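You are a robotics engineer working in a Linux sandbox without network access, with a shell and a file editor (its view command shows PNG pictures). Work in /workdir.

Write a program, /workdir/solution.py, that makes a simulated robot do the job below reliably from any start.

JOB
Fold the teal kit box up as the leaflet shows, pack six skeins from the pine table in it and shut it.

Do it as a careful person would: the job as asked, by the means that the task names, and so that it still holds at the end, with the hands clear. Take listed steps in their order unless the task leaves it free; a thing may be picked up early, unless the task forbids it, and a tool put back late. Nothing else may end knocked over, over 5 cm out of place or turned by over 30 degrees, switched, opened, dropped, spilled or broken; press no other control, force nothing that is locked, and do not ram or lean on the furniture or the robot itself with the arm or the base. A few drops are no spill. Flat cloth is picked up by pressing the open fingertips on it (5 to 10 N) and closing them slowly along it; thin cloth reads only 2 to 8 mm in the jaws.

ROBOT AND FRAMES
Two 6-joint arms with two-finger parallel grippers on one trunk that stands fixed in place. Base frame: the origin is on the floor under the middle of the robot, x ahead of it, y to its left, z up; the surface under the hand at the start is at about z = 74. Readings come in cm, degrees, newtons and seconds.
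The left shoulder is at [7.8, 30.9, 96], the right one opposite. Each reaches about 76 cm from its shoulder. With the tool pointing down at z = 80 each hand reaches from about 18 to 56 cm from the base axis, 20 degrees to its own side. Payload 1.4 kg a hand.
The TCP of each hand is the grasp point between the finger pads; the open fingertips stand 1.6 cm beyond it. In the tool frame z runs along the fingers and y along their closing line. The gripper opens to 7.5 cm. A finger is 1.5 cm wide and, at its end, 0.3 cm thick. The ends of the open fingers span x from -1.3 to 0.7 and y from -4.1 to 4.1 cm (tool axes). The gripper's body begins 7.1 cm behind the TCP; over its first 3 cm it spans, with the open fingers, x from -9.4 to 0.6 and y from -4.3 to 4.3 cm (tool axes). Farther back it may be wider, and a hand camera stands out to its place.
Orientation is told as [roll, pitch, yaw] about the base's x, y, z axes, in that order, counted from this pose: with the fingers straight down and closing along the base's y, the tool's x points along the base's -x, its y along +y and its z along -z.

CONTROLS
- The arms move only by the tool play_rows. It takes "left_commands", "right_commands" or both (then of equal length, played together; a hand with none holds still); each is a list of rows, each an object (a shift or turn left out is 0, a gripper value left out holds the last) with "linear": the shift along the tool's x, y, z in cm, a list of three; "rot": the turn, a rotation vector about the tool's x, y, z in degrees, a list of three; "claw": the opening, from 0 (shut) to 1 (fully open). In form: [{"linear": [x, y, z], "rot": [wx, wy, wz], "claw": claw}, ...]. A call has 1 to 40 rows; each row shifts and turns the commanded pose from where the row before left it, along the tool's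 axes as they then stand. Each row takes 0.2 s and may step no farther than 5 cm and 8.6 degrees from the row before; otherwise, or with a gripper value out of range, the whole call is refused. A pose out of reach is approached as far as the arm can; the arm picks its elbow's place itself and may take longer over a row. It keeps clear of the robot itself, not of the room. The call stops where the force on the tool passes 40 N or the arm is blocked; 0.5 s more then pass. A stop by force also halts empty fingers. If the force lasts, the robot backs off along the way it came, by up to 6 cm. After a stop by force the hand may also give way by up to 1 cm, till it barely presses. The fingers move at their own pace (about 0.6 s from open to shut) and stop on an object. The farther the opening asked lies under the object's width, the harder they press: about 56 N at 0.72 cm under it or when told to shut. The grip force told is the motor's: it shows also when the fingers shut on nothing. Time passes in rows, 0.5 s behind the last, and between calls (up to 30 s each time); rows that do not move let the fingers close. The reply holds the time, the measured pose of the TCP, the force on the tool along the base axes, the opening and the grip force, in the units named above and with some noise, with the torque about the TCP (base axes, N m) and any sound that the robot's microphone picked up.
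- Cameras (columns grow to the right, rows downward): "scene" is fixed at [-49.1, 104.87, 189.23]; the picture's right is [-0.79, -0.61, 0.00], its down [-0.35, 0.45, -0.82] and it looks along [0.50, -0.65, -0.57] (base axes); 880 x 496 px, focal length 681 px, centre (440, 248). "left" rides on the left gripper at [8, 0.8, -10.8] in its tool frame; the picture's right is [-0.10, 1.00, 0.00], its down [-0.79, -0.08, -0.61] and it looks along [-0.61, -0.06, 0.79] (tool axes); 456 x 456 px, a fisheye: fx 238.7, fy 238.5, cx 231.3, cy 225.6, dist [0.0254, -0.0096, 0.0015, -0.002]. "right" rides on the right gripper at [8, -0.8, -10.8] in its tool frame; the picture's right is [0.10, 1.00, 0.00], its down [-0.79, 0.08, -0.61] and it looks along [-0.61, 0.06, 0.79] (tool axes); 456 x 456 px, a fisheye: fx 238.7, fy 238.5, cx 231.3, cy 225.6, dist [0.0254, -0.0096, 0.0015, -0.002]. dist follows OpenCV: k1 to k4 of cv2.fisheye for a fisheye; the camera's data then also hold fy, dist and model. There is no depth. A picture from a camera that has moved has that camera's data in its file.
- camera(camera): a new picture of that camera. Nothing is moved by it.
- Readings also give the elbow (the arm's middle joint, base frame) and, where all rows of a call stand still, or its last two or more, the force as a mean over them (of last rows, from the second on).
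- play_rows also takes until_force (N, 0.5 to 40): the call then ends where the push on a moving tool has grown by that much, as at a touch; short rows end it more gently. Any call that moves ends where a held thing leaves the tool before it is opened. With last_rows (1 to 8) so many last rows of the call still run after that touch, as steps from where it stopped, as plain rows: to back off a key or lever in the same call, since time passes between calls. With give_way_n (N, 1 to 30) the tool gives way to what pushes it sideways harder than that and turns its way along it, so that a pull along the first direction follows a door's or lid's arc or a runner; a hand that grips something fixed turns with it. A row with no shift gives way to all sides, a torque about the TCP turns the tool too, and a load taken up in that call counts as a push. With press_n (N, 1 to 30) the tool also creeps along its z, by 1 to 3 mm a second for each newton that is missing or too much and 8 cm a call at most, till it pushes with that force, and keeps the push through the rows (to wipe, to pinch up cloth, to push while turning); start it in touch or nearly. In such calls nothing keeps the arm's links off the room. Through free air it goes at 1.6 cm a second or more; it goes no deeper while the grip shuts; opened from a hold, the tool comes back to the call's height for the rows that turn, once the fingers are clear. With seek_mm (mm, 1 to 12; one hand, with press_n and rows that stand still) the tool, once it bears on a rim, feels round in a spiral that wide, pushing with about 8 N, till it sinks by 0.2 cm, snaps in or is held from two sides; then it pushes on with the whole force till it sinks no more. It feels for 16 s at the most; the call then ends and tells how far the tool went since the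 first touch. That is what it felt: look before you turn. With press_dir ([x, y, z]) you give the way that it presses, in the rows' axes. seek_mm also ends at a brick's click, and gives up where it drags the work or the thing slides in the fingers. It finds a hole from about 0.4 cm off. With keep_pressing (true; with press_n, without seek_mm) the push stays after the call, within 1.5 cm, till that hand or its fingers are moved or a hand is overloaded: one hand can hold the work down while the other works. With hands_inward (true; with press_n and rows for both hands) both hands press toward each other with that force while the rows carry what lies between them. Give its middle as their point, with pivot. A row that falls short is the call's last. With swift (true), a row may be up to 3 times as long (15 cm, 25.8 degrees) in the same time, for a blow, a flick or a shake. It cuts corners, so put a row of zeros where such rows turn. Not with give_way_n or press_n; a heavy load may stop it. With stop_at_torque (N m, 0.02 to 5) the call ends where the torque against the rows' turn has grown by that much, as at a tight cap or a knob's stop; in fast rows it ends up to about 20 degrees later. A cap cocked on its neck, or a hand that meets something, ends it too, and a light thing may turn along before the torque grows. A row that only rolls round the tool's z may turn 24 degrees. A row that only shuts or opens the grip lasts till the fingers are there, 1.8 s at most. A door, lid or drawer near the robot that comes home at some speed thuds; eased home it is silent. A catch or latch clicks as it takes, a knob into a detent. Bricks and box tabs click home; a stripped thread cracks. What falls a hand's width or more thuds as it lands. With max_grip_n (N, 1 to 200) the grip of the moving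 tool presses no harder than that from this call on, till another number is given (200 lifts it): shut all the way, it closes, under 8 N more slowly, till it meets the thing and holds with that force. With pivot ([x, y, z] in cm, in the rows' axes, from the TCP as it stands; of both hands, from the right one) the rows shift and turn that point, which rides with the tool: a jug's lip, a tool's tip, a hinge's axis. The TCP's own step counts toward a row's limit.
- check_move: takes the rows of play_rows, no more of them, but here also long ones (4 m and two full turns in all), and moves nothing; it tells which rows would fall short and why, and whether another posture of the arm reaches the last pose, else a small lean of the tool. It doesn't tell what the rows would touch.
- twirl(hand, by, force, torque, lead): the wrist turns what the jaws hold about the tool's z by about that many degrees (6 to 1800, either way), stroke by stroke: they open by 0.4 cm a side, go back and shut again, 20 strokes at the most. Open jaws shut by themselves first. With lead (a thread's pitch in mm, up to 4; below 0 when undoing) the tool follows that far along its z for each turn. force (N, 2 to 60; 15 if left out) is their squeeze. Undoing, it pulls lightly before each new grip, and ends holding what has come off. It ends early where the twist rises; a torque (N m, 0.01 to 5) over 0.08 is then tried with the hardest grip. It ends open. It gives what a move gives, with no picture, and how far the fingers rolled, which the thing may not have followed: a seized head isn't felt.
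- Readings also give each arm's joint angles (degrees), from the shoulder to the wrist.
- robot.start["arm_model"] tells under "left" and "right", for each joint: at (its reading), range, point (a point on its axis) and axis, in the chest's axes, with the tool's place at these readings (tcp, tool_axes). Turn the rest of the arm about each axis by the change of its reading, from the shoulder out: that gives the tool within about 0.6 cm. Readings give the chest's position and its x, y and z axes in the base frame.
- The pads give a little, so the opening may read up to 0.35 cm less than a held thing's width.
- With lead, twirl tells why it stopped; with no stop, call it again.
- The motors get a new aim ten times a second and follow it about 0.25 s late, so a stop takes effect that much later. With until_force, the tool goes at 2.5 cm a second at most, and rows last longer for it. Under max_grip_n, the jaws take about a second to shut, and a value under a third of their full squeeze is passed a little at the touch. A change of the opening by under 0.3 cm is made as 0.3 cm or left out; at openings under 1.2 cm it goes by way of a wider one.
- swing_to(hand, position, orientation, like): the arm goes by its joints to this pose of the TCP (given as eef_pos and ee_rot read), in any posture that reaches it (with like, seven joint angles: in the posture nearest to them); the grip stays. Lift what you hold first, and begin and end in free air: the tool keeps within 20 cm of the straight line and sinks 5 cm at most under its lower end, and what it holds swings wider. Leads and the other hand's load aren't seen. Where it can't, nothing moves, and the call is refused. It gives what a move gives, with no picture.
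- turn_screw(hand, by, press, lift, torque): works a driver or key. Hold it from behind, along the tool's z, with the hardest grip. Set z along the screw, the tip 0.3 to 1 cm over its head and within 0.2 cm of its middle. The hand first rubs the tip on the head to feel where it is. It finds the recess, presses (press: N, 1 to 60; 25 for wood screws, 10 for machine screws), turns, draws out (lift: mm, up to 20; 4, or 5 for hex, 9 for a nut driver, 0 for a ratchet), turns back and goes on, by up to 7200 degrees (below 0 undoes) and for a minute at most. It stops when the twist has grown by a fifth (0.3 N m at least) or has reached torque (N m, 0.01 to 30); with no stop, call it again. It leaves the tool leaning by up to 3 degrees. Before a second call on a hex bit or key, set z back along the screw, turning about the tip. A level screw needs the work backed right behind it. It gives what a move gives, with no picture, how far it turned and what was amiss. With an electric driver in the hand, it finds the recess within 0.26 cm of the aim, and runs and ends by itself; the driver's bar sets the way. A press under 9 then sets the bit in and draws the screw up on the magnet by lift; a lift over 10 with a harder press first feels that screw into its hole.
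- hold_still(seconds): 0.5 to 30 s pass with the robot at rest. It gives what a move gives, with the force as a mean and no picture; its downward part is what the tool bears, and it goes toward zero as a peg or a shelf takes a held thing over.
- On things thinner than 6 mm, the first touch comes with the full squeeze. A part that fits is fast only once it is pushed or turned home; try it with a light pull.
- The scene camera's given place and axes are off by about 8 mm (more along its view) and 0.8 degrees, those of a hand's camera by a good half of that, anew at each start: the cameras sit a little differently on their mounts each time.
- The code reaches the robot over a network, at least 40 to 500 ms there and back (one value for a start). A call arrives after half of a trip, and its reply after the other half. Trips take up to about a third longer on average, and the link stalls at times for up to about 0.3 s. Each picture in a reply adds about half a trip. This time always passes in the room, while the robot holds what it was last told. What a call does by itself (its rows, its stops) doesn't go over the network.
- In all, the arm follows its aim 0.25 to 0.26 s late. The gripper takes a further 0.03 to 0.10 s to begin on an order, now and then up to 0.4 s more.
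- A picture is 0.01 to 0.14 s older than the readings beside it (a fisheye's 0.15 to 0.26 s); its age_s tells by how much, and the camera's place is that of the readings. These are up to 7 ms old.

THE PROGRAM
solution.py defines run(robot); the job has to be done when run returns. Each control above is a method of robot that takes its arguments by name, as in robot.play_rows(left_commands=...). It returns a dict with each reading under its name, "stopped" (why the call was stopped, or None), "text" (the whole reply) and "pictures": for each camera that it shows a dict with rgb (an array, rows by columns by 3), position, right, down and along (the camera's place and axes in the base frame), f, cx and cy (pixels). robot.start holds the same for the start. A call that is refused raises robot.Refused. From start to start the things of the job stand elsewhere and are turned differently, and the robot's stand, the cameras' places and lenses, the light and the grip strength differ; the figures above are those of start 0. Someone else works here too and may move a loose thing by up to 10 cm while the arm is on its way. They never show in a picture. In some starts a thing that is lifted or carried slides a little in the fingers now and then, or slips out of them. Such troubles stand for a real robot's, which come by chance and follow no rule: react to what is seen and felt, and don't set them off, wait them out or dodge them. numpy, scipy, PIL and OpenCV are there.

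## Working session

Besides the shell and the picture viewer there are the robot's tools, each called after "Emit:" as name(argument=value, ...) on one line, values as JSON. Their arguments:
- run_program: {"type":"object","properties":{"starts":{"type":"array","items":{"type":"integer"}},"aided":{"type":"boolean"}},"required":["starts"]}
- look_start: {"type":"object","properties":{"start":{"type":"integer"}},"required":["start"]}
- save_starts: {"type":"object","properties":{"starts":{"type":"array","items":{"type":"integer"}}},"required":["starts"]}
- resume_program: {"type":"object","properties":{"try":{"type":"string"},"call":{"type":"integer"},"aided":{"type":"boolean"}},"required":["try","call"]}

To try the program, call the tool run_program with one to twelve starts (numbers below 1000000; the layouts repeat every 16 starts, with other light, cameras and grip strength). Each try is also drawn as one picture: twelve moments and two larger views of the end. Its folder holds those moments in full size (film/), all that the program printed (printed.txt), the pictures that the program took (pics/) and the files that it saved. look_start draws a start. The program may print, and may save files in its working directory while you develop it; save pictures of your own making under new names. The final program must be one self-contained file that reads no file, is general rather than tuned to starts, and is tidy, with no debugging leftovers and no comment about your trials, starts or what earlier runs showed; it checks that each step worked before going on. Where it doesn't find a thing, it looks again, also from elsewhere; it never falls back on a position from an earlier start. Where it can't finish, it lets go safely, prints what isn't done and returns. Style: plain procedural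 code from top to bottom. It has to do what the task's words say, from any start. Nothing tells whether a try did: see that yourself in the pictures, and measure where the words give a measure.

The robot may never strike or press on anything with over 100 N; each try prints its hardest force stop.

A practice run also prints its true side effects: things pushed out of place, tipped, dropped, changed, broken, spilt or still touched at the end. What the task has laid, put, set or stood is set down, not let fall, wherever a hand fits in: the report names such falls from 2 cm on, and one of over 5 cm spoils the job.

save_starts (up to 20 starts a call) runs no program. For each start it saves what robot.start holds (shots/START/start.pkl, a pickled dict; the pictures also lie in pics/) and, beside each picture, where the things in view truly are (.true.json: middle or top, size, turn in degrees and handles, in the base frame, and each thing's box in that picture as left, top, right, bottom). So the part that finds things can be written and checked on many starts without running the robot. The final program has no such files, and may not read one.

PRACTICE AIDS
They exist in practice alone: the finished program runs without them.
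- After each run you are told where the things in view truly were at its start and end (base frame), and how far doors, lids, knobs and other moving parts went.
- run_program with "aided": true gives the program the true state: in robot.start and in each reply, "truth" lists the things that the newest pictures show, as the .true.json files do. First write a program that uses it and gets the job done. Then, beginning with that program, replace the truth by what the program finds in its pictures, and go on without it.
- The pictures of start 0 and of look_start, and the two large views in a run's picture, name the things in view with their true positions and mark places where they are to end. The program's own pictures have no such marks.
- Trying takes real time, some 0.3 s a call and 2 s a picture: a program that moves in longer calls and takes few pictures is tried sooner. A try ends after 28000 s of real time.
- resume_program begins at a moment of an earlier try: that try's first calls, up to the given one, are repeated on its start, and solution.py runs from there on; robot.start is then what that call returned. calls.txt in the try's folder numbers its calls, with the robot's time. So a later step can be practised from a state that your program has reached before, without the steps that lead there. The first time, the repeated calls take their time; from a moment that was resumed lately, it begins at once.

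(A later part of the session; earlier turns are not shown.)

View /workdir/tmp/leaf.png

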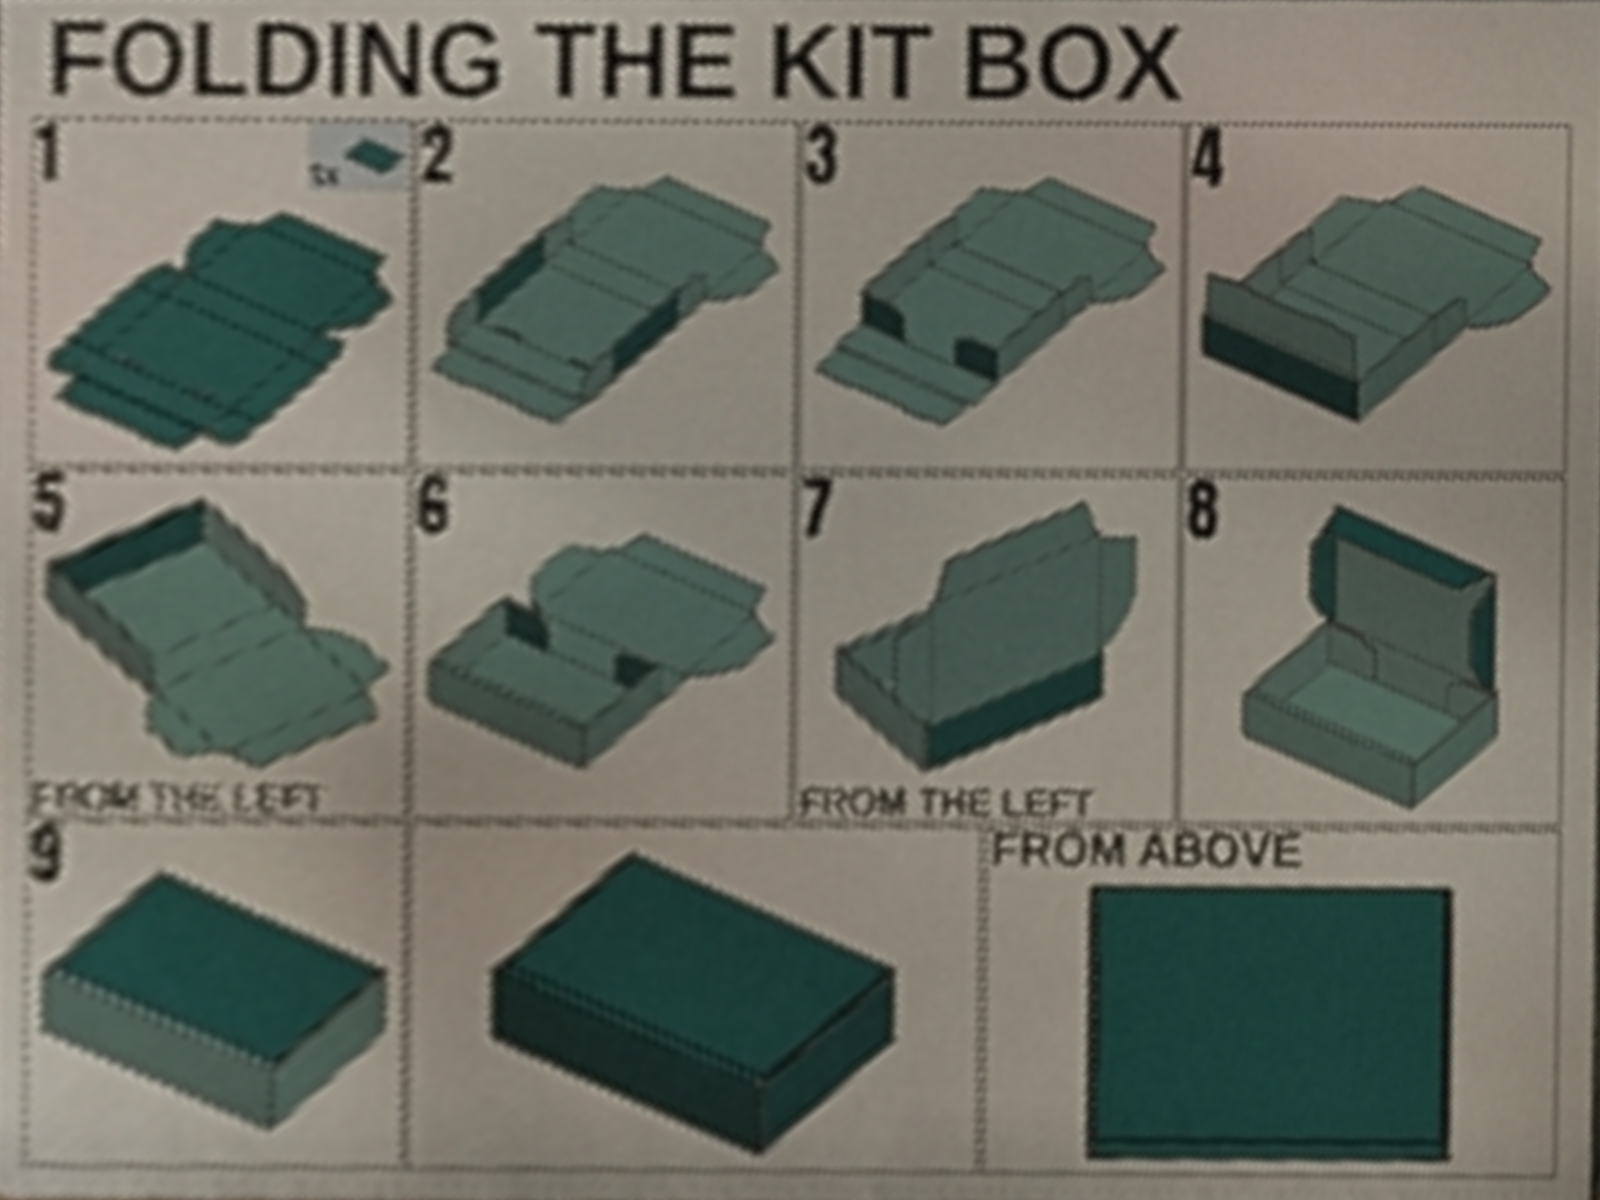

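```bash
cd /workdir
cat > solution.py <<'EOF'
import numpy as np, os, time
from scipy.spatial.transform import Rotation as Rot
R0=np.diag([-1.,1,-1])
def pose(r,h):
    return np.array(r[h+'_eef_pos']), Rot.from_euler('xyz',r[h+'_ee_rot'],degrees=True).as_matrix()@R0
def rows_to(p0,Ra,p1,Rb,n=None):
    rv=Rot.from_matrix(Ra.T@Rb).as_rotvec(degrees=True)
    n=n or int(max(np.linalg.norm(p1-p0)/3,np.linalg.norm(rv)/7,1))+1
    rows=[];R=Ra
    for i in range(n):
        rows.append({'linear':(R.T@(p1-p0)/n).tolist(),'rot':(rv/n).tolist()})
        R=R@Rot.from_rotvec(rv/n,degrees=True).as_matrix()
    return rows
def run(robot):
    print(os.getcwd(), os.listdir('.'), [a for a in dir(robot) if not a.startswith('_')])
    r=robot.start
    print(r.get('truth'))
    p,R=pose(r,'right'); pl,Rl=pose(r,'left')
    r=robot.play_rows(right_commands=rows_to(p,R,np.array([35,-10,95.]),R0,12),left_commands=rows_to(pl,Rl,np.array([35,25,98.]),R0,12))
    print({k:v for k,v in r.items() if k not in('pictures','text')}); print(r['text']); print(list(r['pictures']))
    for i in range(4):
        r=robot.play_rows(right_commands=[{'linear':[0,0,0]}])
        print(r['time'],r['right_eef_pos'],r['right_ee_rot'],r['right_force'],list(r['pictures']))
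    for i in range(6):
        r=robot.play_rows(right_commands=[{'linear':[0,0,0.2]}])
        print(r['time'],r['right_eef_pos'],r['right_ee_rot'],r['right_force'])
    for i in range(6):
        r=robot.play_rows(right_commands=[{'linear':[0,0,-0.2]}])
        print(r['time'],r['right_eef_pos'],r['right_ee_rot'],r['right_force'])
    r=robot.camera(camera='right'); print(r['text'], r.keys())
    r=robot.camera(camera='left')
    r=robot.camera(camera='scene')
    print(r['truth'])
    c=robot.check_move(right_commands=[{'linear':[-40,0,0]}]); print(c)
EOF
```

```text
(no output)
```

Emit:
run_program(starts=[7], aided=true)

```text
start 7: the program ran to its end; ended at 17 s after 21 calls; force stops 0; side effects: none; picture: runs/002_start7/film.png
truly, at the start (base frame, cm): teal kit box middle [38.8, 3.0, 74.1], turned -88.0 degrees; skein middle [23.3, -20.6, 75.3], turned -82.0 degrees; teal kit box inside top [39.0, 3.0, 74.3], turned -88.0 degrees; skein middle [47.6, 26.2, 75.3], turned -132.0 degrees; skein middle [30.4, 23.2, 75.3], turned -168.0 degrees; skein middle [47.4, -24.0, 75.3], turned 50.0 degrees; skein middle [39.3, 24.1, 75.3], turned -139.0 degrees; skein middle [30.8, -19.7, 75.3], turned -31.0 degrees; teal kit box right front ear middle [29.7, -9.3, 74.1], turned to -0.0 degrees (shut 90.0, open 0.0); teal kit box right side middle [39.2, -9.0, 74.1], turned to 0.0 degrees (shut 90.0, open 0.0); teal kit box left side middle [38.5, 15.0, 74.1], turned to 0.0 degrees (shut 90.0, open 0.0); teal kit box left front ear middle [29.0, 14.7, 74.1], turned to -0.0 degrees (shut 90.0, open 0.0); teal kit box front wall middle [29.5, 2.7, 74.1], turned to -0.0 degrees (shut 90.0, open 0.0); teal kit box wall top middle [26.8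, 2.7, 74.1], turned to -0.0 degrees (shut 90.0, open 0.0); teal kit box inner wall middle [24.2, 2.6, 74.1], turned to -0.0 degrees (shut 90.0, open 0.0); teal kit box right back ear middle [48.4, -8.7, 74.1], turned to 0.0 degrees (shut 90.0, open 0.0)
truly, at the end (base frame, cm): teal kit box middle [38.8, 3.0, 74.1], turned -88.0 degrees; skein middle [23.3, -20.6, 75.3], turned -82.0 degrees; teal kit box inside top [39.0, 3.0, 74.3], turned -88.0 degrees; skein middle [47.6, 26.2, 75.3], turned -132.0 degrees; skein middle [30.4, 23.2, 75.3], turned -168.0 degrees; skein middle [47.4, -24.0, 75.3], turned 50.0 degrees; skein middle [39.3, 24.1, 75.3], turned -139.0 degrees; skein middle [30.8, -19.7, 75.3], turned -31.0 degrees; teal kit box right side middle [39.2, -9.0, 74.1], turned to 0.0 degrees (shut 90.0, open 0.0); teal kit box right front ear middle [29.7, -9.3, 74.1], turned to -0.0 degrees (shut 90.0, open 0.0); teal kit box right back ear middle [48.4, -8.7, 74.1], turned to 0.0 degrees (shut 90.0, open 0.0); teal kit box front wall middle [29.5, 2.7, 74.1], turned to -0.0 degrees (shut 90.0, open 0.0); teal kit box wall top middle [26.8, 2.7, 74.1], turned to -0.0 degrees (shut 90.0, open 0.0); teal kit box left side middle [38.5, 15.0, 74.1], turned to 0.0 degrees (shut 90.0, open 0.0); teal kit box left front ear middle [29.0, 14.7, 74.1], turned to -0.0 degrees (shut 90.0, open 0.0); teal kit box inner wall middle [24.2, 2.6, 74.1], turned to -0.0 degrees (shut 90.0, open 0.0)
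truly, parts that move: teal kit box right front ear turns from 90 (shut) to 0 (open) degrees: -0 at the start, -0 to -0 on the way, -0 at the end; teal kit box right side turns from 90 (shut) to 0 (open) degrees: 0 at the start, 0 to 0 on the way, 0 at the end; teal kit box left side turns from 90 (shut) to 0 (open) degrees: 0 at the start, 0 to 0 on the way, 0 at the end; teal kit box left front ear turns from 90 (shut) to 0 (open) degrees: -0 at the start, -0 to -0 on the way, -0 at the end; teal kit box front wall turns from 90 (shut) to 0 (open) degrees: -0 at the start, -0 to -0 on the way, -0 at the end; teal kit box wall top turns from 90 (shut) to 0 (open) degrees: -0 at the start, -0 to -0 on the way, -0 at the end; teal kit box inner wall turns from 90 (shut) to 0 (open) degrees: -0 at the start, -0 to -0 on the way, -0 at the end; teal kit box right back ear turns from 90 (shut) to 0 (open) degrees: 0 at the start, 0 to 0 on the way, 0 at the end
: -88.0, 'tilt': 0, 'foot_top_z': [74.0, 74.3]}, {'name': 'skein', 'centre': [23.3, -20.6, 75.3], 'size': [4.8, 4.7, 2.7], 'yaw': -82.0, 'tilt': 0, 'foot_top_z': [74.0, 76.7]}, {'name': 'teal kit box inside', 'top': [39.0, 3.0, 74.3], 'size': [16.6, 10.1], 'yaw': -88.0}, {'name': 'skein', 'centre': [47.6, 26.2, 75.3], 'size': [4.8, 4.7, 2.7], 'yaw': -132.0, 'tilt': 0, 'foot_top_z': [74.0, 76.7]}, {'name': 'skein', 'centre': [30.4, 23.2, 75.3], 'size': [4.8, 4.7, 2.7], 'yaw': -168.0, 'tilt': 0, 'foot_top_z': [74.0, 76.7]}, {'name': 'skein', 'centre': [47.4, -24.0, 75.3], 'size': [4.8, 4.7, 2.7], 'yaw': 50.0, 'tilt': 0, 'foot_top_z': [74.0, 76.7]}, {'name': 'skein', 'centre': [39.3, 24.1, 75.3], 'size': [4.8, 4.7, 2.7], 'yaw': -139.0, 'tilt': 0, 'foot_top_z': [74.0, 76.7]}, {'name': 'skein', 'centre': [30.8, -19.7, 75.3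], 'size': [4.8, 4.7, 2.7], 'yaw': -31.0, 'tilt': 0, 'foot_top_z': [74.0, 76.7]}, {'name': 'teal kit box right side', 'centre': [39.2, -9.0, 74.1], 'moves': 'turns', 'axis': [-1.0, -0.03, 0.0], 'pivot': [39.1, -6.6, 74.1], 'now': 0.0, 'shut_open': [90.0, 0.0]}, {'name': 'teal kit box right front ear', 'centre': [29.7, -9.3, 74.1], 'handles': [[27.4, -8.9, 74.1]], 'moves': 'turns', 'axis': [-0.03, 1.0, 0.0], 'pivot': [32.6, -9.3, 74.1], 'now': -0.0, 'shut_open': [90.0, 0.0]}, {'name': 'teal kit box right back ear', 'centre': [48.4, -8.7, 74.1], 'handles': [[50.4, -8.2, 74.1]], 'moves': 'turns', 'axis': [0.03, -1.0, 0.0], 'pivot': [45.7, -8.9, 74.1], 'now': 0.0, 'shut_open': [90.0, 0.0]}, {'name': 'teal kit box front wall', 'centre': [29.5, 2.7, 74.1], 'moves': 'turns', 'axis': [-0.03, 1.0, 0.0], 'pivot': [31.9, 2.8, 74.1], 'now': -0.0, 'shut_open': [90.0, 0.0]}, {'name': 'teal kit box wall top', 'centre': [26.8, 2.7, 74.1], 'moves': 'turns', 'axis': [-0.03, 1.0, 0.0], 'pivot': [27.2, 2.7, 74.1], 'now': -0.0, 'shut_open': [90.0, 0.0]}, {'name': 'teal kit box left side', 'centre': [38.5, 15.0, 74.1], 'moves': 'turns', 'axis': [1.0, 0.03, 0.0], 'pivot': [38.5, 12.7, 74.1], 'now': 0.0, 'shut_open': [90.0, 0.0]}, {'name': 'teal kit box left front ear', 'centre': [29.0, 14.7, 74.1], 'handles': [[26.7, 13.7, 74.1]], 'moves': 'turns', 'axis': [-0.03, 1.0, 0.0], 'pivot': [31.9, 14.9, 74.1], 'now': -0.0, 'shut_open': [90.0, 0.0]}, {'name': 'teal kit box inner wall', 'centre': [24.2, 2.6, 74.1], 'handles': [[22.7, 2.5, 74.1]], 'moves': 'turns', 'axis': [-0.03, 1.0, 0.0], 'pivot': [26.5, 2.6, 74.1], 'now': -0.0, 'shut_open': [90.0, 0.0]}], 'pictures': {}}
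```

```bash
cd /workdir; ls -R runs/002_start7 | head -90; cat runs/002_start7/calls.txt | cut -c1-200; cut -c1-700 runs/002_start7/printed.txt
```

```text
runs/002_start7:
calls.txt
film
film.png
pics
printed.txt
solution.py

runs/002_start7/film:
00_0s.png
01_0s.png
02_5s.png
03_5s.png
04_11s.png
05_11s.png
06_16s.png
07_16s.png
08_16s.png
09_16s.png
10_17s.png
11_17s.png

runs/002_start7/pics:
000_left.json
000_left.png
000_right.json
000_right.png
000_scene.json
000_scene.png
020_right.json
020_right.png
022_left.json
022_left.png
023_scene.json
023_scene.png
1 3.0 s play_rows
2 3.8 s play_rows
3 4.6 s play_rows
4 5.4 s play_rows
5 6.2 s play_rows
6 7.0 s play_rows
7 7.8 s play_rows
8 8.7 s play_rows
9 9.5 s play_rows
10 10.3 s play_rows
11 11.1 s play_rows
12 11.9 s play_rows
13 12.8 s play_rows
14 13.6 s play_rows
15 14.4 s play_rows
16 15.2 s play_rows
17 16.0 s play_rows
18 16.1 s camera
19 16.3 s camera
20 16.5 s camera
21 16.7 s check_move
/workdir/runs/002_start7 ['.link', 'solution.py', 'printed.txt', 'pics'] ['Refused', 'start']
[{'name': 'teal kit box', 'centre': [38.8, 3.0, 74.1], 'size': [19.3, 13.8, 0.3], 'yaw': -88.0, 'tilt': 0, 'foot_top_z': [74.0, 74.3]}, {'name': 'skein', 'centre': [23.3, -20.6, 75.3], 'size': [4.8, 4.7, 2.7], 'yaw': -82.0, 'tilt': 0, 'foot_top_z': [74.0, 76.7]}, {'name': 'teal kit box inside', 'top': [39.0, 3.0, 74.3], 'size': [16.6, 10.1], 'yaw': -88.0}, {'name': 'skein', 'centre': [47.6, 26.2, 75.3], 'size': [4.8, 4.7, 2.7], 'yaw': -132.0, 'tilt': 0, 'foot_top_z': [74.0, 76.7]}, {'name': 'skein', 'centre': [30.4, 23.2, 75.3], 'size': [4.8, 4.7, 2.7], 'yaw': -168.0, 'tilt': 0, 'foot_top_z': [74.0, 76.7]}, {'name': 'skein', 'centre': [47.4, -24.0, 75.3], 'size': [4.8, 4.7, 2.7], 'yaw': 50.0
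{'stopped': None, 'time': 3.0, 'left_eef_pos': [34.73, 24.95, 97.96], 'left_ee_rot': [-0.1, -0.3, 0.0], 'left_force': [-4.4, -0.2, -1.1], 'left_ft_torque': [0.05, -0.03, 0.03], 'left_opening': 7.51, 'left_gripper_force': 0.0, 'left_joint angles': [8.6, 13.5, 0.0, 89.5, 76.7, 89.9, 8.7], 'left_elbow': [14.1, 28.81, 121.71], 'right_eef_pos': [34.79, -9.92, 95.16], 'right_ee_rot': [0.5, -0.3, -0.2], 'right_force': [-2.9, -1.6, 0.0], 'right_ft_torque': [0.04, -0.02, -0.04], 'right_opening': 7.51, 'right_gripper_force': 0.1, 'right_joint angles': [31.0, 25.4, 0.0, 79.8, 74.2, 89.7, 31.3], 'right_elbow': [17.41, -23.1, 119.79], "left joints allow a turn about the tool's z of": [130.0, -110.0], "ri
time: 3.0
left_eef_pos: [34.73, 24.95, 97.96]
left_ee_rot: [-0.1, -0.3, 0.0]
left_force: [-4.4, -0.2, -1.1]
left_ft_torque: [0.05, -0.03, 0.03]
left_opening: 7.51
left_gripper_force: 0.0
left_joint angles: [8.6, 13.5, 0.0, 89.5, 76.7, 89.9, 8.7]
left_elbow: [14.1, 28.81, 121.71]
right_eef_pos: [34.79, -9.92, 95.16]
right_ee_rot: [0.5, -0.3, -0.2]
right_force: [-2.9, -1.6, 0.0]
right_ft_torque: [0.04, -0.02, -0.04]
right_opening: 7.51
right_gripper_force: 0.1
right_joint angles: [31.0, 25.4, 0.0, 79.8, 74.2, 89.7, 31.3]
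right_elbow: [17.41, -23.1, 119.79]
left joints allow a turn about the tool's z of: [130.0, -110.0]
right joints allow a turn about the tool's z of: [90.0, -150.0]
chest position: [0.01, -0.01, 96.01]
chest axes: [[1.0, 0.0, 0.0], [0.0, 1.0, 0.0], [0.0, 0.0, 1.0]]
[]
3.8 [34.79, -9.92, 95.17] [0.5, -0.4, -0.2] [-1.6, -0.8, -0.6] []
4.6 [34.8, -9.92, 95.17] [0.5, -0.4, -0.2] [-1.7, -1.3, -0.6] []
5.4 [34.8, -9.92, 95.17] [0.5, -0.4, -0.2] [-2.6, -1.8, -0.6] []
6.2 [34.8, -9.93, 95.17] [0.5, -0.4, -0.2] [-2.4, -0.2, -0.8] []
7.0 [34.81, -9.9, 95.16] [0.5, -0.4, -0.2] [-1.8, -1.3, -0.6]
7.8 [34.89, -9.87, 95.11] [0.6, -0.5, -0.2] [0.9, 0.1, 1.5]
8.7 [34.89, -9.82, 94.93] [0.6, -0.6, -0.2] [-0.6, -0.1, 0.4]
9.5 [34.89, -9.86, 94.73] [0.6, -0.6, -0.2] [-0.3, 0.5, 1.0]
10.3 [34.91, -9.86, 94.47] [0.5, -0.4, -0.2] [-1.4, 0.2, 0.8]
11.1 [34.91, -9.86, 94.22] [0.5, -0.3, -0.2] [0.6, 0.8, 2.3]
11.9 [34.89, -9.89, 94.22] [0.4, -0.3, -0.2] [-1.1, -0.6, -0.9]
12.8 [34.81, -9.96, 94.26] [0.3, -0.1, -0.2] [-1.2, -0.6, -0.9]
13.6 [34.85, -9.9, 94.48] [0.4, -0.2, -0.2] [-2.9, -1.2, -1.2]
14.4 [34.77, -9.98, 94.54] [0.3, 0.0, -0.2] [-1.3, -1.6, -1.0]
15.2 [34.86, -9.99, 94.78] [0.3, -0.1, -0.2] [-2.1, -0.7, -1.1]
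16.0 [34.84, -9.98, 94.91] [0.3, -0.1, -0.2] [-2.6, -1.4, -0.4]
taken dict_keys(['stopped', 'text', 'taken', 'truth', 'pictures'])
[{'name': 'teal kit box', 'centre': [38.8, 3.0, 74.1], 'size': [19.3, 13.8, 0.3], 'yaw': -88.0, 'tilt': 0, 'foot_top_z': [74.0, 74.3]}, {'name': 'skein', 'centre': [23.3, -20.6, 75.3], 'size': [4.8, 4.7, 2.7], 'yaw': -82.0, 'tilt': 0, 'foot_top_z': [74.0, 76.7]}, {'name': 'teal kit box inside', 'top': [39.0, 3.0, 74.3], 'size': [16.6, 10.1], 'yaw': -88.0}, {'name': 'skein', 'centre': [47.6, 26.2, 75.3], 'size': [4.8, 4.7, 2.7], 'yaw': -132.0, 'tilt': 0, 'foot_top_z': [74.0, 76.7]}, {'name': 'skein', 'centre': [30.4, 23.2, 75.3], 'size': [4.8, 4.7, 2.7], 'yaw': -168.0, 'tilt': 0, 'foot_top_z': [74.0, 76.7]}, {'name': 'skein', 'centre': [47.4, -24.0, 75.3], 'size': [4.8, 4.7, 2.7], 'yaw': 50.0
{'stopped': None, 'text': 'right hand would fall short: row 1 (row 1: joint 4 at its end (1 is at the shoulder); short by 31.7 cm and 0.0 degrees; no clear posture reaches the last pose from here)', 'right hand would fall short': 'row 1 (row 1: joint 4 at its end (1 is at the shoulder); short by 31.7 cm and 0.0 degrees; no clear posture reaches the last pose from here)', 'truth': [{'name': 'teal kit box', 'centre': [38.8, 3.0, 74.1], 'size': [19.3, 13.8, 0.3], 'yaw': -88.0, 'tilt': 0, 'foot_top_z': [74.0, 74.3]}, {'name': 'skein', 'centre': [23.3, -20.6, 75.3], 'size': [4.8, 4.7, 2.7], 'yaw': -82.0, 'tilt': 0, 'foot_top_z': [74.0, 76.7]}, {'name': 'teal kit box inside', 'top': [39.0, 3.0, 74
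```

View /workdir/runs/002_start7/film.png

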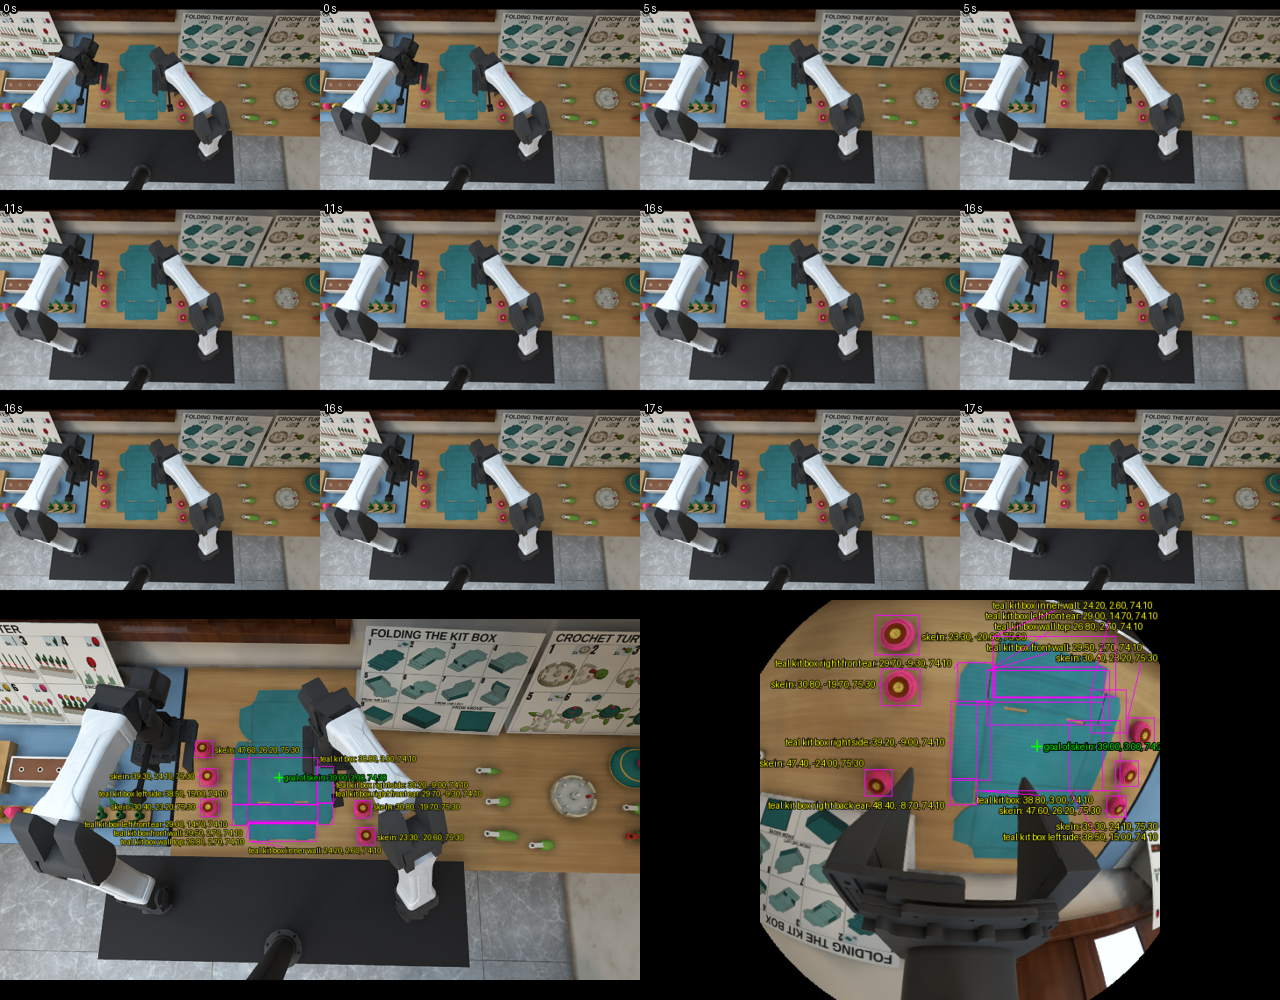

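```bash
mkdir -p /workdir/dev && cd /workdir/dev && cat > base.py <<'EOF'
import pickle, time
import numpy as np
import cv2
from scipy.spatial.transform import Rotation as Rot

HANDS = ('left', 'right')
DOWN = np.diag([-1., 1., -1.])
TABLE = 74.0
S = {}          # run state


def rot(axis, deg):
    axis = np.asarray(axis, float)
    return Rot.from_rotvec(axis / np.linalg.norm(axis) * deg, degrees=True).as_matrix()


def Rx(a): return rot([1, 0, 0], a)
def Ry(a): return rot([0, 1, 0], a)
def Rz(a): return rot([0, 0, 1], a)


def frame(R=np.eye(3), p=(0, 0, 0)):
    T = np.eye(4)
    T[:3, :3] = R
    T[:3, 3] = p
    return T


def inv(T):
    return frame(T[:3, :3].T, -T[:3, :3].T @ T[:3, 3])


def apply(T, p):
    return np.asarray(p, float) @ T[:3, :3].T + T[:3, 3]


def rotvec(R):
    return Rot.from_matrix(R).as_rotvec(degrees=True)


def from_rotvec(v):
    return Rot.from_rotvec(v, degrees=True).as_matrix()


def read_pose(r, h):
    return frame(Rot.from_euler('xyz', r[h + '_ee_rot'], degrees=True).as_matrix() @ DOWN, r[h + '_eef_pos'])


def joints(r, h):
    return np.array(r[h + '_joint angles'], float)[[0, 1, 3, 4, 5, 6]]


def arm_of(start, h):
    m = start['arm_model'][h]
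    k = [0, 1, 3, 4, 5, 6]
    chest = frame(np.array(start['chest axes']).T, start['chest position'])
    axes = np.array(m['axis'])[k] @ chest[:3, :3].T
    return dict(at=np.array(m['at'])[k], range=np.array(m['range'])[k], point=apply(chest, np.array(m['point'])[k]),
                axis=axes / np.linalg.norm(axes, axis=1)[:, None],
                tool=chest @ frame(Rot.from_matrix(np.array(m['tool_axes']).T).as_matrix(), m['tcp']))


def fk(arm, q, full=False):
    T = np.eye(4)
    pts, axs, Ts = [], [], []
    for a, p, d in zip(arm['axis'], arm['point'], np.radians(np.asarray(q) - arm['at'])):
        pts.append(apply(T, p))
        axs.append(T[:3, :3] @ a)
        R = cv2.Rodrigues(a * d)[0]
        T = T @ frame(R, p - R @ p)
        Ts.append(T)
    T = T @ arm['tool']
    return (T, np.array(pts), np.array(axs)) if full else T


def jacobian(arm, q):
    T, pts, axs = fk(arm, q, True)
    return T, np.vstack([np.cross(axs, T[:3, 3] - pts).T, axs.T])


def ik(arm, goal, q=None, steps=60):
    q = np.array(arm['at'] if q is None else q, float)
    W = np.array([1, 1, 1, 20, 20, 20.])
    for _ in range(steps):
        T, J = jacobian(arm, q)
        e = np.r_[goal[:3, 3] - T[:3, 3], np.radians(rotvec(goal[:3, :3] @ T[:3, :3].T))] * W
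        if np.linalg.norm(e) < 0.01:
            break
        J = J * W[:, None]
        dq = np.degrees(np.linalg.solve(J.T @ J + 0.5 * np.eye(6), J.T @ e))
        q = np.clip(q + dq * min(1, 20 / np.abs(dq).max()), arm['range'][:, 0], arm['range'][:, 1])
    return q, np.linalg.norm(e)


def blend(A, B, s):
    return frame(A[:3, :3] @ from_rotvec(rotvec(A[:3, :3].T @ B[:3, :3]) * s), A[:3, 3] + (B[:3, 3] - A[:3, 3]) * s)


def cam_frame(pic):
    return frame(Rot.from_matrix(np.array([pic['right'], pic['down'], pic['along']]).T).as_matrix(), pic['position'])


def project(pic, P):
    """Pixels of points given in the camera's axes."""
    P = np.asarray(P, float)
    if 'dist' not in pic:
        return P[..., :2] / P[..., 2:] * pic['f'] + [pic['cx'], pic['cy']]
    r = np.hypot(P[..., 0], P[..., 1]) + 1e-9
    t = np.arctan2(r, P[..., 2])
    k = pic['dist']
    td = t * (1 + k[0] * t**2 + k[1] * t**4 + k[2] * t**6 + k[3] * t**8)
    return P[..., :2] * (td / r)[..., None] * [pic['f'], pic['fy']] + [pic['cx'], pic['cy']]


def rays(pic, uv):
    """Unit rays in the camera's axes."""
    uv = np.asarray(uv, float)
    xy = (uv - [pic['cx'], pic['cy']]) / [pic['f'], pic.get('fy', pic['f'])]
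    if 'dist' not in pic:
        d = np.concatenate([xy, np.ones_like(xy[..., :1])], -1)
        return d / np.linalg.norm(d, axis=-1, keepdims=True)
    td = np.linalg.norm(xy, axis=-1) + 1e-9
    k, t = pic['dist'], td.copy()
    for _ in range(6):
        t = td / (1 + k[0] * t**2 + k[1] * t**4 + k[2] * t**6 + k[3] * t**8)
    return np.concatenate([xy * (np.sin(t) / td)[..., None], np.cos(t)[..., None]], -1)
EOF
cat > motion0.py <<'EOF'

LOG = []


def log(*a):
    with open('log.txt', 'a') as f:
        print(*[np.round(x, 2).tolist() if isinstance(x, (np.ndarray, float)) else x for x in a], file=f)


def begin(robot):
    r = robot.start
    S.update(robot=robot, r=r, cmd={h: read_pose(r, h) for h in HANDS}, shots=[], calls=0)
    if 'arm_model' in r:
        S['arm'] = {h: arm_of(r, h) for h in HANDS}


def play(paths, **opts):
    """paths: hand -> list of (pose, claw), one per row."""
    n = max(len(p) for p in paths.values())
    for i in range(0, n, 40):
        args = {}
        for h, path in paths.items():
            rows, T = [], S['cmd'][h]
            for k in range(i, min(i + 40, n)):
                G, claw = path[min(k, len(path) - 1)]
                D = inv(T) @ G
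                row = {'linear': D[:3, 3].tolist(), 'rot': rotvec(D[:3, :3]).tolist()}
                if claw is not None:
                    row['claw'] = float(claw)
                rows.append(row)
                T = G
            args[h + '_commands'] = rows
            S['cmd'][h] = T
        r = S['r'] = S['robot'].play_rows(**args, **opts)
        S['calls'] += 1
        if r['stopped']:
            log('STOPPED', r['stopped'])
            for h in paths:
                S['cmd'][h] = read_pose(r, h)
            break
    return r


def move(left=None, right=None, claw=None, speed=15., **opts):
    goals = {h: g for h, g in (('left', left), ('right', right)) if g is not None}
    n = 1
    for h, G in goals.items():
        D = inv(S['cmd'][h]) @ G
        n = max(n, int(np.ceil(max(np.linalg.norm(D[:3, 3]) / (speed * .2), np.linalg.norm(rotvec(D[:3, :3])) / min(8, speed * .8)))))
    return play({h: [(blend(S['cmd'][h], G, (i + 1) / n), claw) for i in range(n)] for h, G in goals.items()}, **opts)


def shot(cam, tag=''):
    r = S['robot'].camera(camera=cam)
    S['calls'] += 1
    pic = r['pictures'][cam]
    S['shots'].append(dict(cam=cam, tag=tag, pic=pic, truth=r.get('truth'), r={k: v for k, v in S['r'].items() if k not in ('pictures', 'truth')},
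                           cmd=dict(S['cmd'])))
    return pic


def finish():
    pickle.dump(dict(shots=S['shots'], arm=S.get('arm')), open('shots.pkl', 'wb'))


def tool(p, head=0., lean=0., spin=0.):
    """Tool pose: fingers lean by `lean` toward heading `head`, spun about their own axis."""
    return frame(Rz(head) @ Ry(-lean) @ Rz(spin) @ DOWN, p)
EOF
cat > e1.py <<'EOF'

def run(robot):
    begin(robot)
    park = {'left': tool([22, 48, 102], 0), 'right': tool([22, -48, 102], 0)}
    move(**park)
    shot('scene', 'clear')
    for h, s in (('right', -1), ('left', 1)):
        for p, hd, ln, sp in [([36, 0, 95], 0, 0, 0), ([28, 0, 86], 0, 0, 0), ([40, 8*s, 84], 0, 0, 0), ([40, 0, 86], -45*s, 0, 0), ([40, 0, 88], -90*s, 0, 0),
                              ([40, 0, 88], -90*s, 30, 0), ([45, 0, 90], -45*s, 30, 0), ([55, 0, 88], -30*s, 35, 0), ([55, 8*s, 86], 0, 35, 0), ([35, 12*s, 86], 0, -25, 0), ([35, 12*s, 86], 45*s, 0, 0), ([35, 12*s, 95], 0, 0, 0)]:
            G = tool(p, hd, ln, sp)
            q, e = ik(S['arm'][h], G, joints(S['r'], h))
            log(h, p, hd, ln, 'ik', q, e)
            if e > .1: continue
            move(**{h: G})
            S['r'] = robot.hold_still(seconds=.5)
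            log('  at', joints(S['r'], h), S['r'][h + '_eef_pos'], 'fk', fk(S['arm'][h], joints(S['r'], h))[:3, 3], S['r'][h + '_force'])
            shot(h)
        move(**{h: park[h]})
    # hands look at one another
    move(left=tool([36, 12, 95], -90, 45), right=tool([36, -8, 92], 0, 0))
    robot.hold_still(seconds=.5)
    shot('left', 'see right')
    move(right=tool([36, -8, 92], 0, 0), claw=0); S['r'] = robot.hold_still(seconds=1)
    shot('left', 'see right shut'); shot('right', 'shut')
    move(right=tool([36, -8, 92], 90, 0), claw=0); S['r'] = robot.hold_still(seconds=1)
    shot('left', 'see right shut')
    move(left=park['left'])
    # stiffness
    move(right=tool([36, -28, 92], 0, 0))
    for z in [78, 77, 76.5, 76, 75.5, 75, 74.5, 74, 73, 72, 71, 73, 75, 76, 77]:
        r = move(right=tool([39, -28, z], 0, 0), speed=8)
        log(z, r['right_eef_pos'], r['right_ee_rot'], r['right_force'], r['right_ft_torque'], joints(r, 'right') - ik(S['arm']['right'], S['cmd']['right'], joints(r, 'right'))[0])
    move(right=tool([36, -28, 92], 0, 0))
    finish()
EOF
cat base.py motion0.py e1.py > ../solution.py
```

```text
(no output)
```

Emit:
run_program(starts=[7], aided=true)

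```text
start 7: the program ran to its end; ended at 123 s after 104 calls; force stops 0; side effects: none; picture: runs/003_start7/film.png
truly, at the start (base frame, cm): teal kit box middle [38.8, 3.0, 74.1], turned -88.0 degrees; skein middle [23.3, -20.6, 75.3], turned -82.0 degrees; teal kit box inside top [39.0, 3.0, 74.3], turned -88.0 degrees; skein middle [47.6, 26.2, 75.3], turned -132.0 degrees; skein middle [30.4, 23.2, 75.3], turned -168.0 degrees; skein middle [47.4, -24.0, 75.3], turned 50.0 degrees; skein middle [39.3, 24.1, 75.3], turned -139.0 degrees; skein middle [30.8, -19.7, 75.3], turned -31.0 degrees; teal kit box right front ear middle [29.7, -9.3, 74.1], turned to -0.0 degrees (shut 90.0, open 0.0); teal kit box right side middle [39.2, -9.0, 74.1], turned to 0.0 degrees (shut 90.0, open 0.0); teal kit box left side middle [38.5, 15.0, 74.1], turned to 0.0 degrees (shut 90.0, open 0.0); teal kit box left front ear middle [29.0, 14.7, 74.1], turned to -0.0 degrees (shut 90.0, open 0.0); teal kit box front wall middle [29.5, 2.7, 74.1], turned to -0.0 degrees (shut 90.0, open 0.0); teal kit box wall top middle [26.8, 2.7, 74.1], turned to -0.0 degrees (shut 90.0, open 0.0); teal kit box inner wall middle [24.2, 2.6, 74.1], turned to -0.0 degrees (shut 90.0, open 0.0); teal kit box right back ear middle [48.4, -8.7, 74.1], turned to 0.0 degrees (shut 90.0, open 0.0)
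truly, at the end (base frame, cm): teal kit box middle [38.8, 3.0, 74.1], turned -88.0 degrees; skein middle [23.3, -20.6, 75.3], turned -82.0 degrees; teal kit box inside top [39.0, 3.0, 74.3], turned -88.0 degrees; skein middle [47.6, 26.2, 75.3], turned -132.0 degrees; skein middle [30.4, 23.2, 75.3], turned -168.0 degrees; skein middle [47.4, -24.0, 75.3], turned 50.0 degrees; skein middle [39.3, 24.1, 75.3], turned -139.0 degrees; skein middle [30.8, -19.7, 75.3], turned -31.0 degrees; leaf pair middle [27.5, 47.0, 79.5], turned 0.0 degrees; leaf pair middle [27.5, 52.2, 79.5], turned 0.0 degrees; leaf pair middle [27.5, 41.8, 79.5], turned 0.0 degrees; teal kit box right side middle [39.2, -9.0, 74.1], turned to 0.0 degrees (shut 90.0, open 0.0); teal kit box right front ear middle [29.7, -9.3, 74.1], turned to -0.0 degrees (shut 90.0, open 0.0); leaf pair middle [27.5, 57.4, 79.5], turned 0.0 degrees; leaf stand middle [27.5, 52.2, 75.5], turned -90.0 degrees; teal kit box right back ear middle [48.4, -8.7, 74.1], turned to 0.0 degrees (shut 90.0, open 0.0)
truly, parts that move: teal kit box right front ear turns from 90 (shut) to 0 (open) degrees: -0 at the start, -0 to -0 on the way, -0 at the end; teal kit box right side turns from 90 (shut) to 0 (open) degrees: 0 at the start, 0 to 0 on the way, 0 at the end; teal kit box left side turns from 90 (shut) to 0 (open) degrees: 0 at the start, 0 to 0 on the way, 0 at the end; teal kit box left front ear turns from 90 (shut) to 0 (open) degrees: -0 at the start, -0 to -0 on the way, -0 at the end; teal kit box front wall turns from 90 (shut) to 0 (open) degrees: -0 at the start, -0 to -0 on the way, -0 at the end; teal kit box wall top turns from 90 (shut) to 0 (open) degrees: -0 at the start, -0 to -0 on the way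, -0 at the end; teal kit box inner wall turns from 90 (shut) to 0 (open) degrees: -0 at the start, -0 to -0 on the way, -0 at the end; teal kit box right back ear turns from 90 (shut) to 0 (open) degrees: 0 at the start, 0 to 0 on the way, 0 at the end
```

```bash
cd /workdir; cat runs/003_start7/log.txt | cut -c1-220; cat > dev/view.py <<'EOF'
import sys,pickle,cv2,numpy as np
def montage(ims,cols,path,labels=None,scale=1):
    h=max(i.shape[0] for i in ims); w=max(i.shape[1] for i in ims)
    rows=(len(ims)+cols-1)//cols
    M=np.zeros((h*rows,w*cols,3),np.uint8)
    for k,i in enumerate(ims):
        i=np.ascontiguousarray(i).copy()
        if labels: cv2.putText(i,str(labels[k]),(3,14),0,.5,(0,0,0),3);cv2.putText(i,str(labels[k]),(3,14),0,.5,(255,255,0),1)
        M[k//cols*h:k//cols*h+i.shape[0],k%cols*w:k%cols*w+i.shape[1]]=i
    if scale!=1: M=cv2.resize(M,None,fx=scale,fy=scale,interpolation=cv2.INTER_CUBIC if scale>1 else cv2.INTER_AREA)
    cv2.imwrite(path,M[...,::-1])
if __name__=='__main__':
    import glob
    d=pickle.load(open(glob.glob(f'/workdir/runs/{int(sys.argv[1]):03d}_*/shots.pkl')[0],'rb'))['shots']
    idx=eval(sys.argv[2]) if len(sys.argv)>2 else range(len(d))
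    idx=[i for i in idx if i<len(d)]
    cols=int(sys.argv[3]) if len(sys.argv)>3 else 3
    montage([d[i]['pic']['rgb'] for i in idx],cols,'/workdir/tmp/v.png',[f"{i} {d[i]['cam']} {d[i]['tag']}" for i in idx],float(sys.argv[4]) if len(sys.argv)>4 else 1)
    print(len(d))
EOF
python3 dev/view.py 3 "[-4,-3,-2,-1]" 2 1.6
```

```text
right [36, 0, 95] 0 0 ik [41.12, 45.52, 47.91, 86.57, 90.0, 41.1] 0.0
  at [40.9, 44.5, 49.7, 85.1, 89.4, 40.7] [35.98, -0.03, 95.0] fk [36.02, -0.0, 94.99] [-3.2, -3.2, -1.4]
right [28, 0, 86] 0 0 ik [48.68, 32.39, 90.51, 57.11, 90.0, 48.65] 0.0
  at [48.2, 33.1, 90.2, 57.5, 89.4, 48.0] [28.08, -0.2, 85.77] fk [28.04, -0.21, 85.73] [1.8, 1.8, -0.3]
right [40, -8, 84] 0 0 ik [29.84, 43.25, 77.12, 59.64, 90.0, 29.82] 0.0
  at [29.5, 42.1, 77.8, 59.4, 89.7, 29.7] [40.07, -8.21, 84.53] fk [40.06, -8.15, 84.52] [-3.2, -2.1, -0.3]
right [40, 0, 86] 45 0 ik [41.77, 58.55, 44.65, 76.81, 90.0, -3.26] 0.0
  at [41.6, 57.4, 45.6, 76.3, 89.7, -2.9] [39.99, 0.03, 86.45] fk [40.02, -0.01, 86.48] [-2.5, -3.9, -0.2]
right [40, 0, 88] 90 0 ik [45.36, 53.26, 49.98, 76.78, 90.01, -44.66] 0.01
  at [45.2, 54.0, 50.1, 76.7, 89.9, -44.4] [40.0, -0.15, 87.38] fk [39.95, -0.17, 87.38] [3.0, 2.7, 0.3]
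right [40, 0, 88] 90 30 ik [36.89, 31.57, 88.08, 41.25, 66.43, -49.11] 0.0
  at [37.0, 32.4, 87.7, 41.6, 66.7, -48.9] [39.93, 0.04, 87.54] fk [39.93, -0.03, 87.52] [2.6, 1.9, 0.6]
right [45, 0, 90] 45 30 ik [36.85, 32.99, 82.49, 34.78, 85.93, -7.09] 0.0
  at [36.9, 32.1, 82.7, 34.9, 85.5, -7.4] [44.88, 0.08, 90.62] fk [44.87, 0.08, 90.6] [-0.8, -0.8, -0.2]
right [55, 0, 88] 30 35 ik [31.68, 49.95, 60.15, 34.92, 90.95, 1.35] 0.0
  at [31.9, 49.0, 60.7, 34.3, 90.7, 1.1] [54.93, 0.34, 88.69] fk [54.96, 0.3, 88.69] [-2.5, -2.4, -0.8]
right [55, -8, 86] 0 35 ik [27.09, 43.41, 75.89, 28.76, 105.13, 22.71] 0.0
  at [27.3, 44.1, 75.6, 29.3, 104.7, 22.5] [54.72, -7.8, 85.5] fk [54.71, -7.81, 85.45] [3.4, 1.8, 0.0]
right [35, -12, 86] 0 -25 ik [24.25, 50.79, 68.31, 83.94, 80.02, 22.19] 0.0
  at [24.7, 49.8, 68.4, 83.7, 80.3, 22.5] [35.08, -11.74, 86.45] fk [35.08, -11.74, 86.46] [-1.7, -0.1, 0.7]
right [35, -12, 86] -45 0 ik [24.91, 23.1, 104.66, 52.24, 90.0, 69.88] 0.0
  at [24.8, 23.8, 104.2, 52.8, 89.8, 69.6] [34.92, -12.04, 85.8] fk [34.92, -12.05, 85.81] [1.1, 1.0, -1.0]
right [35, -12, 95] 0 0 ik [28.36, 24.01, 82.24, 73.76, 90.0, 28.33] 0.01
  at [28.2, 23.5, 82.8, 73.3, 90.0, 28.9] [35.02, -12.05, 95.07] fk [35.0, -12.06, 95.04] [-1.9, -0.8, -1.3]
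left [36, 0, 95] 0 0 ik [41.08, 45.38, 48.16, 86.46, 90.0, 41.1] 0.0
  at [41.1, 43.7, 50.6, 85.0, 89.3, 41.1] [35.66, 0.01, 95.16] fk [35.7, -0.03, 95.21] [-2.8, 4.1, -1.4]
left [28, 0, 86] 0 0 ik [48.64, 32.32, 90.63, 57.05, 90.0, 48.67] 0.0
  at [48.6, 33.5, 89.9, 57.3, 89.3, 48.6] [27.91, -0.14, 85.56] fk [27.94, -0.19, 85.6] [1.8, -2.3, -0.2]
left [40, 8, 84] 0 0 ik [29.79, 43.18, 77.25, 59.58, 90.0, 29.81] 0.0
  at [29.7, 42.1, 78.3, 59.0, 89.7, 30.0] [39.83, 8.04, 84.3] fk [39.9, 8.02, 84.32] [-3.2, 1.5, 0.0]
left [40, 0, 86] -45 0 ik [41.72, 58.41, 44.92, 76.67, 90.0, -3.25] 0.0
  at [41.8, 57.3, 45.9, 76.3, 89.9, -2.9] [39.87, -0.02, 86.44] fk [39.88, -0.05, 86.45] [-4.1, 3.4, -1.4]
left [40, 0, 88] -90 0 ik [45.32, 53.15, 50.2, 76.67, 90.0, -44.65] 0.01
  at [45.2, 54.4, 49.5, 76.9, 89.9, -44.3] [40.03, 0.1, 87.28] fk [40.02, 0.04, 87.33] [3.9, -2.3, -0.4]
left [40, 0, 88] -90 30 ik [36.85, 31.51, 88.18, 41.21, 66.42, -49.11] 0.0
  at [37.0, 32.5, 87.6, 41.6, 66.8, -49.0] [39.95, 0.03, 87.45] fk [39.99, -0.01, 87.5] [3.1, -1.2, 0.5]
left [45, 0, 90] -45 30 ik [36.8, 32.93, 82.59, 34.74, 85.92, -7.09] 0.0
  at [36.8, 32.4, 82.6, 34.7, 85.8, -7.3] [45.0, -0.05, 90.43] fk [45.04, -0.05, 90.44] [-1.4, 2.3, -0.3]
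left [55, 0, 88] -30 35 ik [31.62, 49.89, 60.28, 34.85, 90.94, 1.35] 0.0
  at [31.8, 48.8, 61.5, 34.4, 90.9, 1.1] [54.73, 0.01, 88.42] fk [54.73, -0.03, 88.38] [-3.5, 2.3, -0.4]
left [55, 8, 86] 0 35 ik [27.03, 43.36, 76.0, 28.7, 105.12, 22.71] 0.0
  at [27.1, 44.1, 75.8, 28.8, 104.6, 22.4] [54.81, 7.85, 85.43] fk [54.85, 7.86, 85.41] [2.7, -2.1, 0.0]
left [35, 12, 86] 0 -25 ik [24.19, 50.71, 68.48, 83.86, 80.02, 22.18] 0.0
  at [24.1, 49.9, 68.7, 83.5, 80.5, 22.4] [35.16, 12.1, 86.23] fk [35.22, 12.09, 86.29] [0.7, -0.9, 0.0]
left [35, 12, 86] 45 0 ik [24.85, 23.04, 104.76, 52.2, 90.0, 69.87] 0.0
  at [24.5, 23.9, 104.6, 52.3, 89.4, 69.3] [34.92, 12.09, 85.65] fk [34.92, 12.09, 85.63] [2.0, -0.8, -0.1]
left [35, 12, 95] 0 0 ik [28.3, 23.93, 82.36, 73.71, 90.0, 28.32] 0.0
  at [28.0, 23.6, 83.3, 73.2, 89.9, 28.3] [34.87, 12.28, 94.79] fk [34.9, 12.22, 94.8] [-2.5, 2.4, -1.4]
78 [39.1, -27.95, 78.49] [-0.4, -0.6, 0.2] [-0.5, 0.7, 1.0] [-0.03, 0.08, 0.0] [0.2, -1.03, 0.2, 0.22, 0.4, 0.03]
77 [39.07, -28.0, 77.56] [-0.4, -0.6, 0.2] [0.0, 0.5, 1.4] [-0.01, 0.03, 0.0] [0.2, -1.08, 0.23, 0.35, 0.4, 0.03]
76.5 [39.08, -27.97, 77.06] [-0.3, -0.6, 0.2] [-0.1, -0.4, 2.8] [-0.02, 0.02, 0.01] [0.2, -1.18, 0.22, 0.25, 0.4, 0.03]
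76 [38.99, -27.96, 76.54] [-0.4, -0.5, 0.2] [0.1, 1.2, 1.0] [-0.02, 0.02, 0.01] [0.2, -1.19, 0.43, 0.25, 0.4, 0.03]
75.5 [39.08, -27.96, 75.91] [-0.4, -0.6, 0.2] [0.0, 0.5, 1.8] [-0.03, 0.01, 0.02] [0.2, -0.91, 0.28, 0.03, 0.4, 0.03]
75 [39.06, -27.98, 75.46] [-0.4, -0.4, 0.2] [-0.2, 0.2, 4.4] [-0.02, -0.02, -0.04] [0.2, -0.94, 0.14, 0.3, 0.4, 0.03]
74.5 [39.07, -27.98, 75.43] [-0.4, -0.5, 0.2] [0.8, 0.3, 6.1] [-0.03, 0.02, 0.01] [0.2, -1.6, 0.03, 1.06, 0.4, 0.03]
74 [39.06, -27.95, 75.42] [-0.3, -0.4, 0.2] [-1.9, 0.5, 7.9] [-0.03, -0.07, 0.01] [0.2, -2.36, -0.07, 1.92, 0.4, 0.03]
73 [39.06, -27.98, 75.33] [-0.3, -0.4, 0.2] [-2.3, -0.4, 14.0] [-0.04, -0.12, 0.0] [0.2, -3.81, -0.1, 3.5, 0.4, 0.03]
72 [39.08, -27.94, 75.27] [-0.2, 0.2, 0.1] [-4.7, -0.1, 19.7] [0.0, -0.14, 0.02] [0.1, -4.8, -0.95, 5.84, 0.2, 0.03]
71 [39.1, -28.0, 75.2] [-0.1, 0.3, 0.1] [-3.0, -0.8, 25.4] [-0.03, -0.14, 0.01] [0.0, -6.13, -1.11, 7.54, 0.1, 0.03]
73 [39.11, -27.97, 75.35] [-0.1, 0.3, 0.1] [1.7, 0.1, 15.1] [0.02, -0.01, 0.03] [0.1, -3.21, -1.1, 4.6, 0.1, 0.03]
75 [39.09, -27.94, 75.51] [-0.1, 0.2, 0.1] [3.0, 0.9, 1.9] [-0.01, 0.02, 0.02] [0.1, -0.45, -0.66, 1.29, 0.1, 0.03]
76 [38.91, -27.96, 75.59] [-0.1, 0.3, 0.1] [3.0, 0.1, -1.6] [0.01, 0.0, 0.02] [0.0, 0.61, 0.15, -0.56, -0.0, 0.03]
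77 [38.76, -28.01, 76.47] [-0.1, 0.3, 0.1] [2.5, 0.7, -1.8] [-0.01, -0.04, 0.02] [0.0, 0.62, 0.53, -0.75, -0.0, 0.03]
29
```

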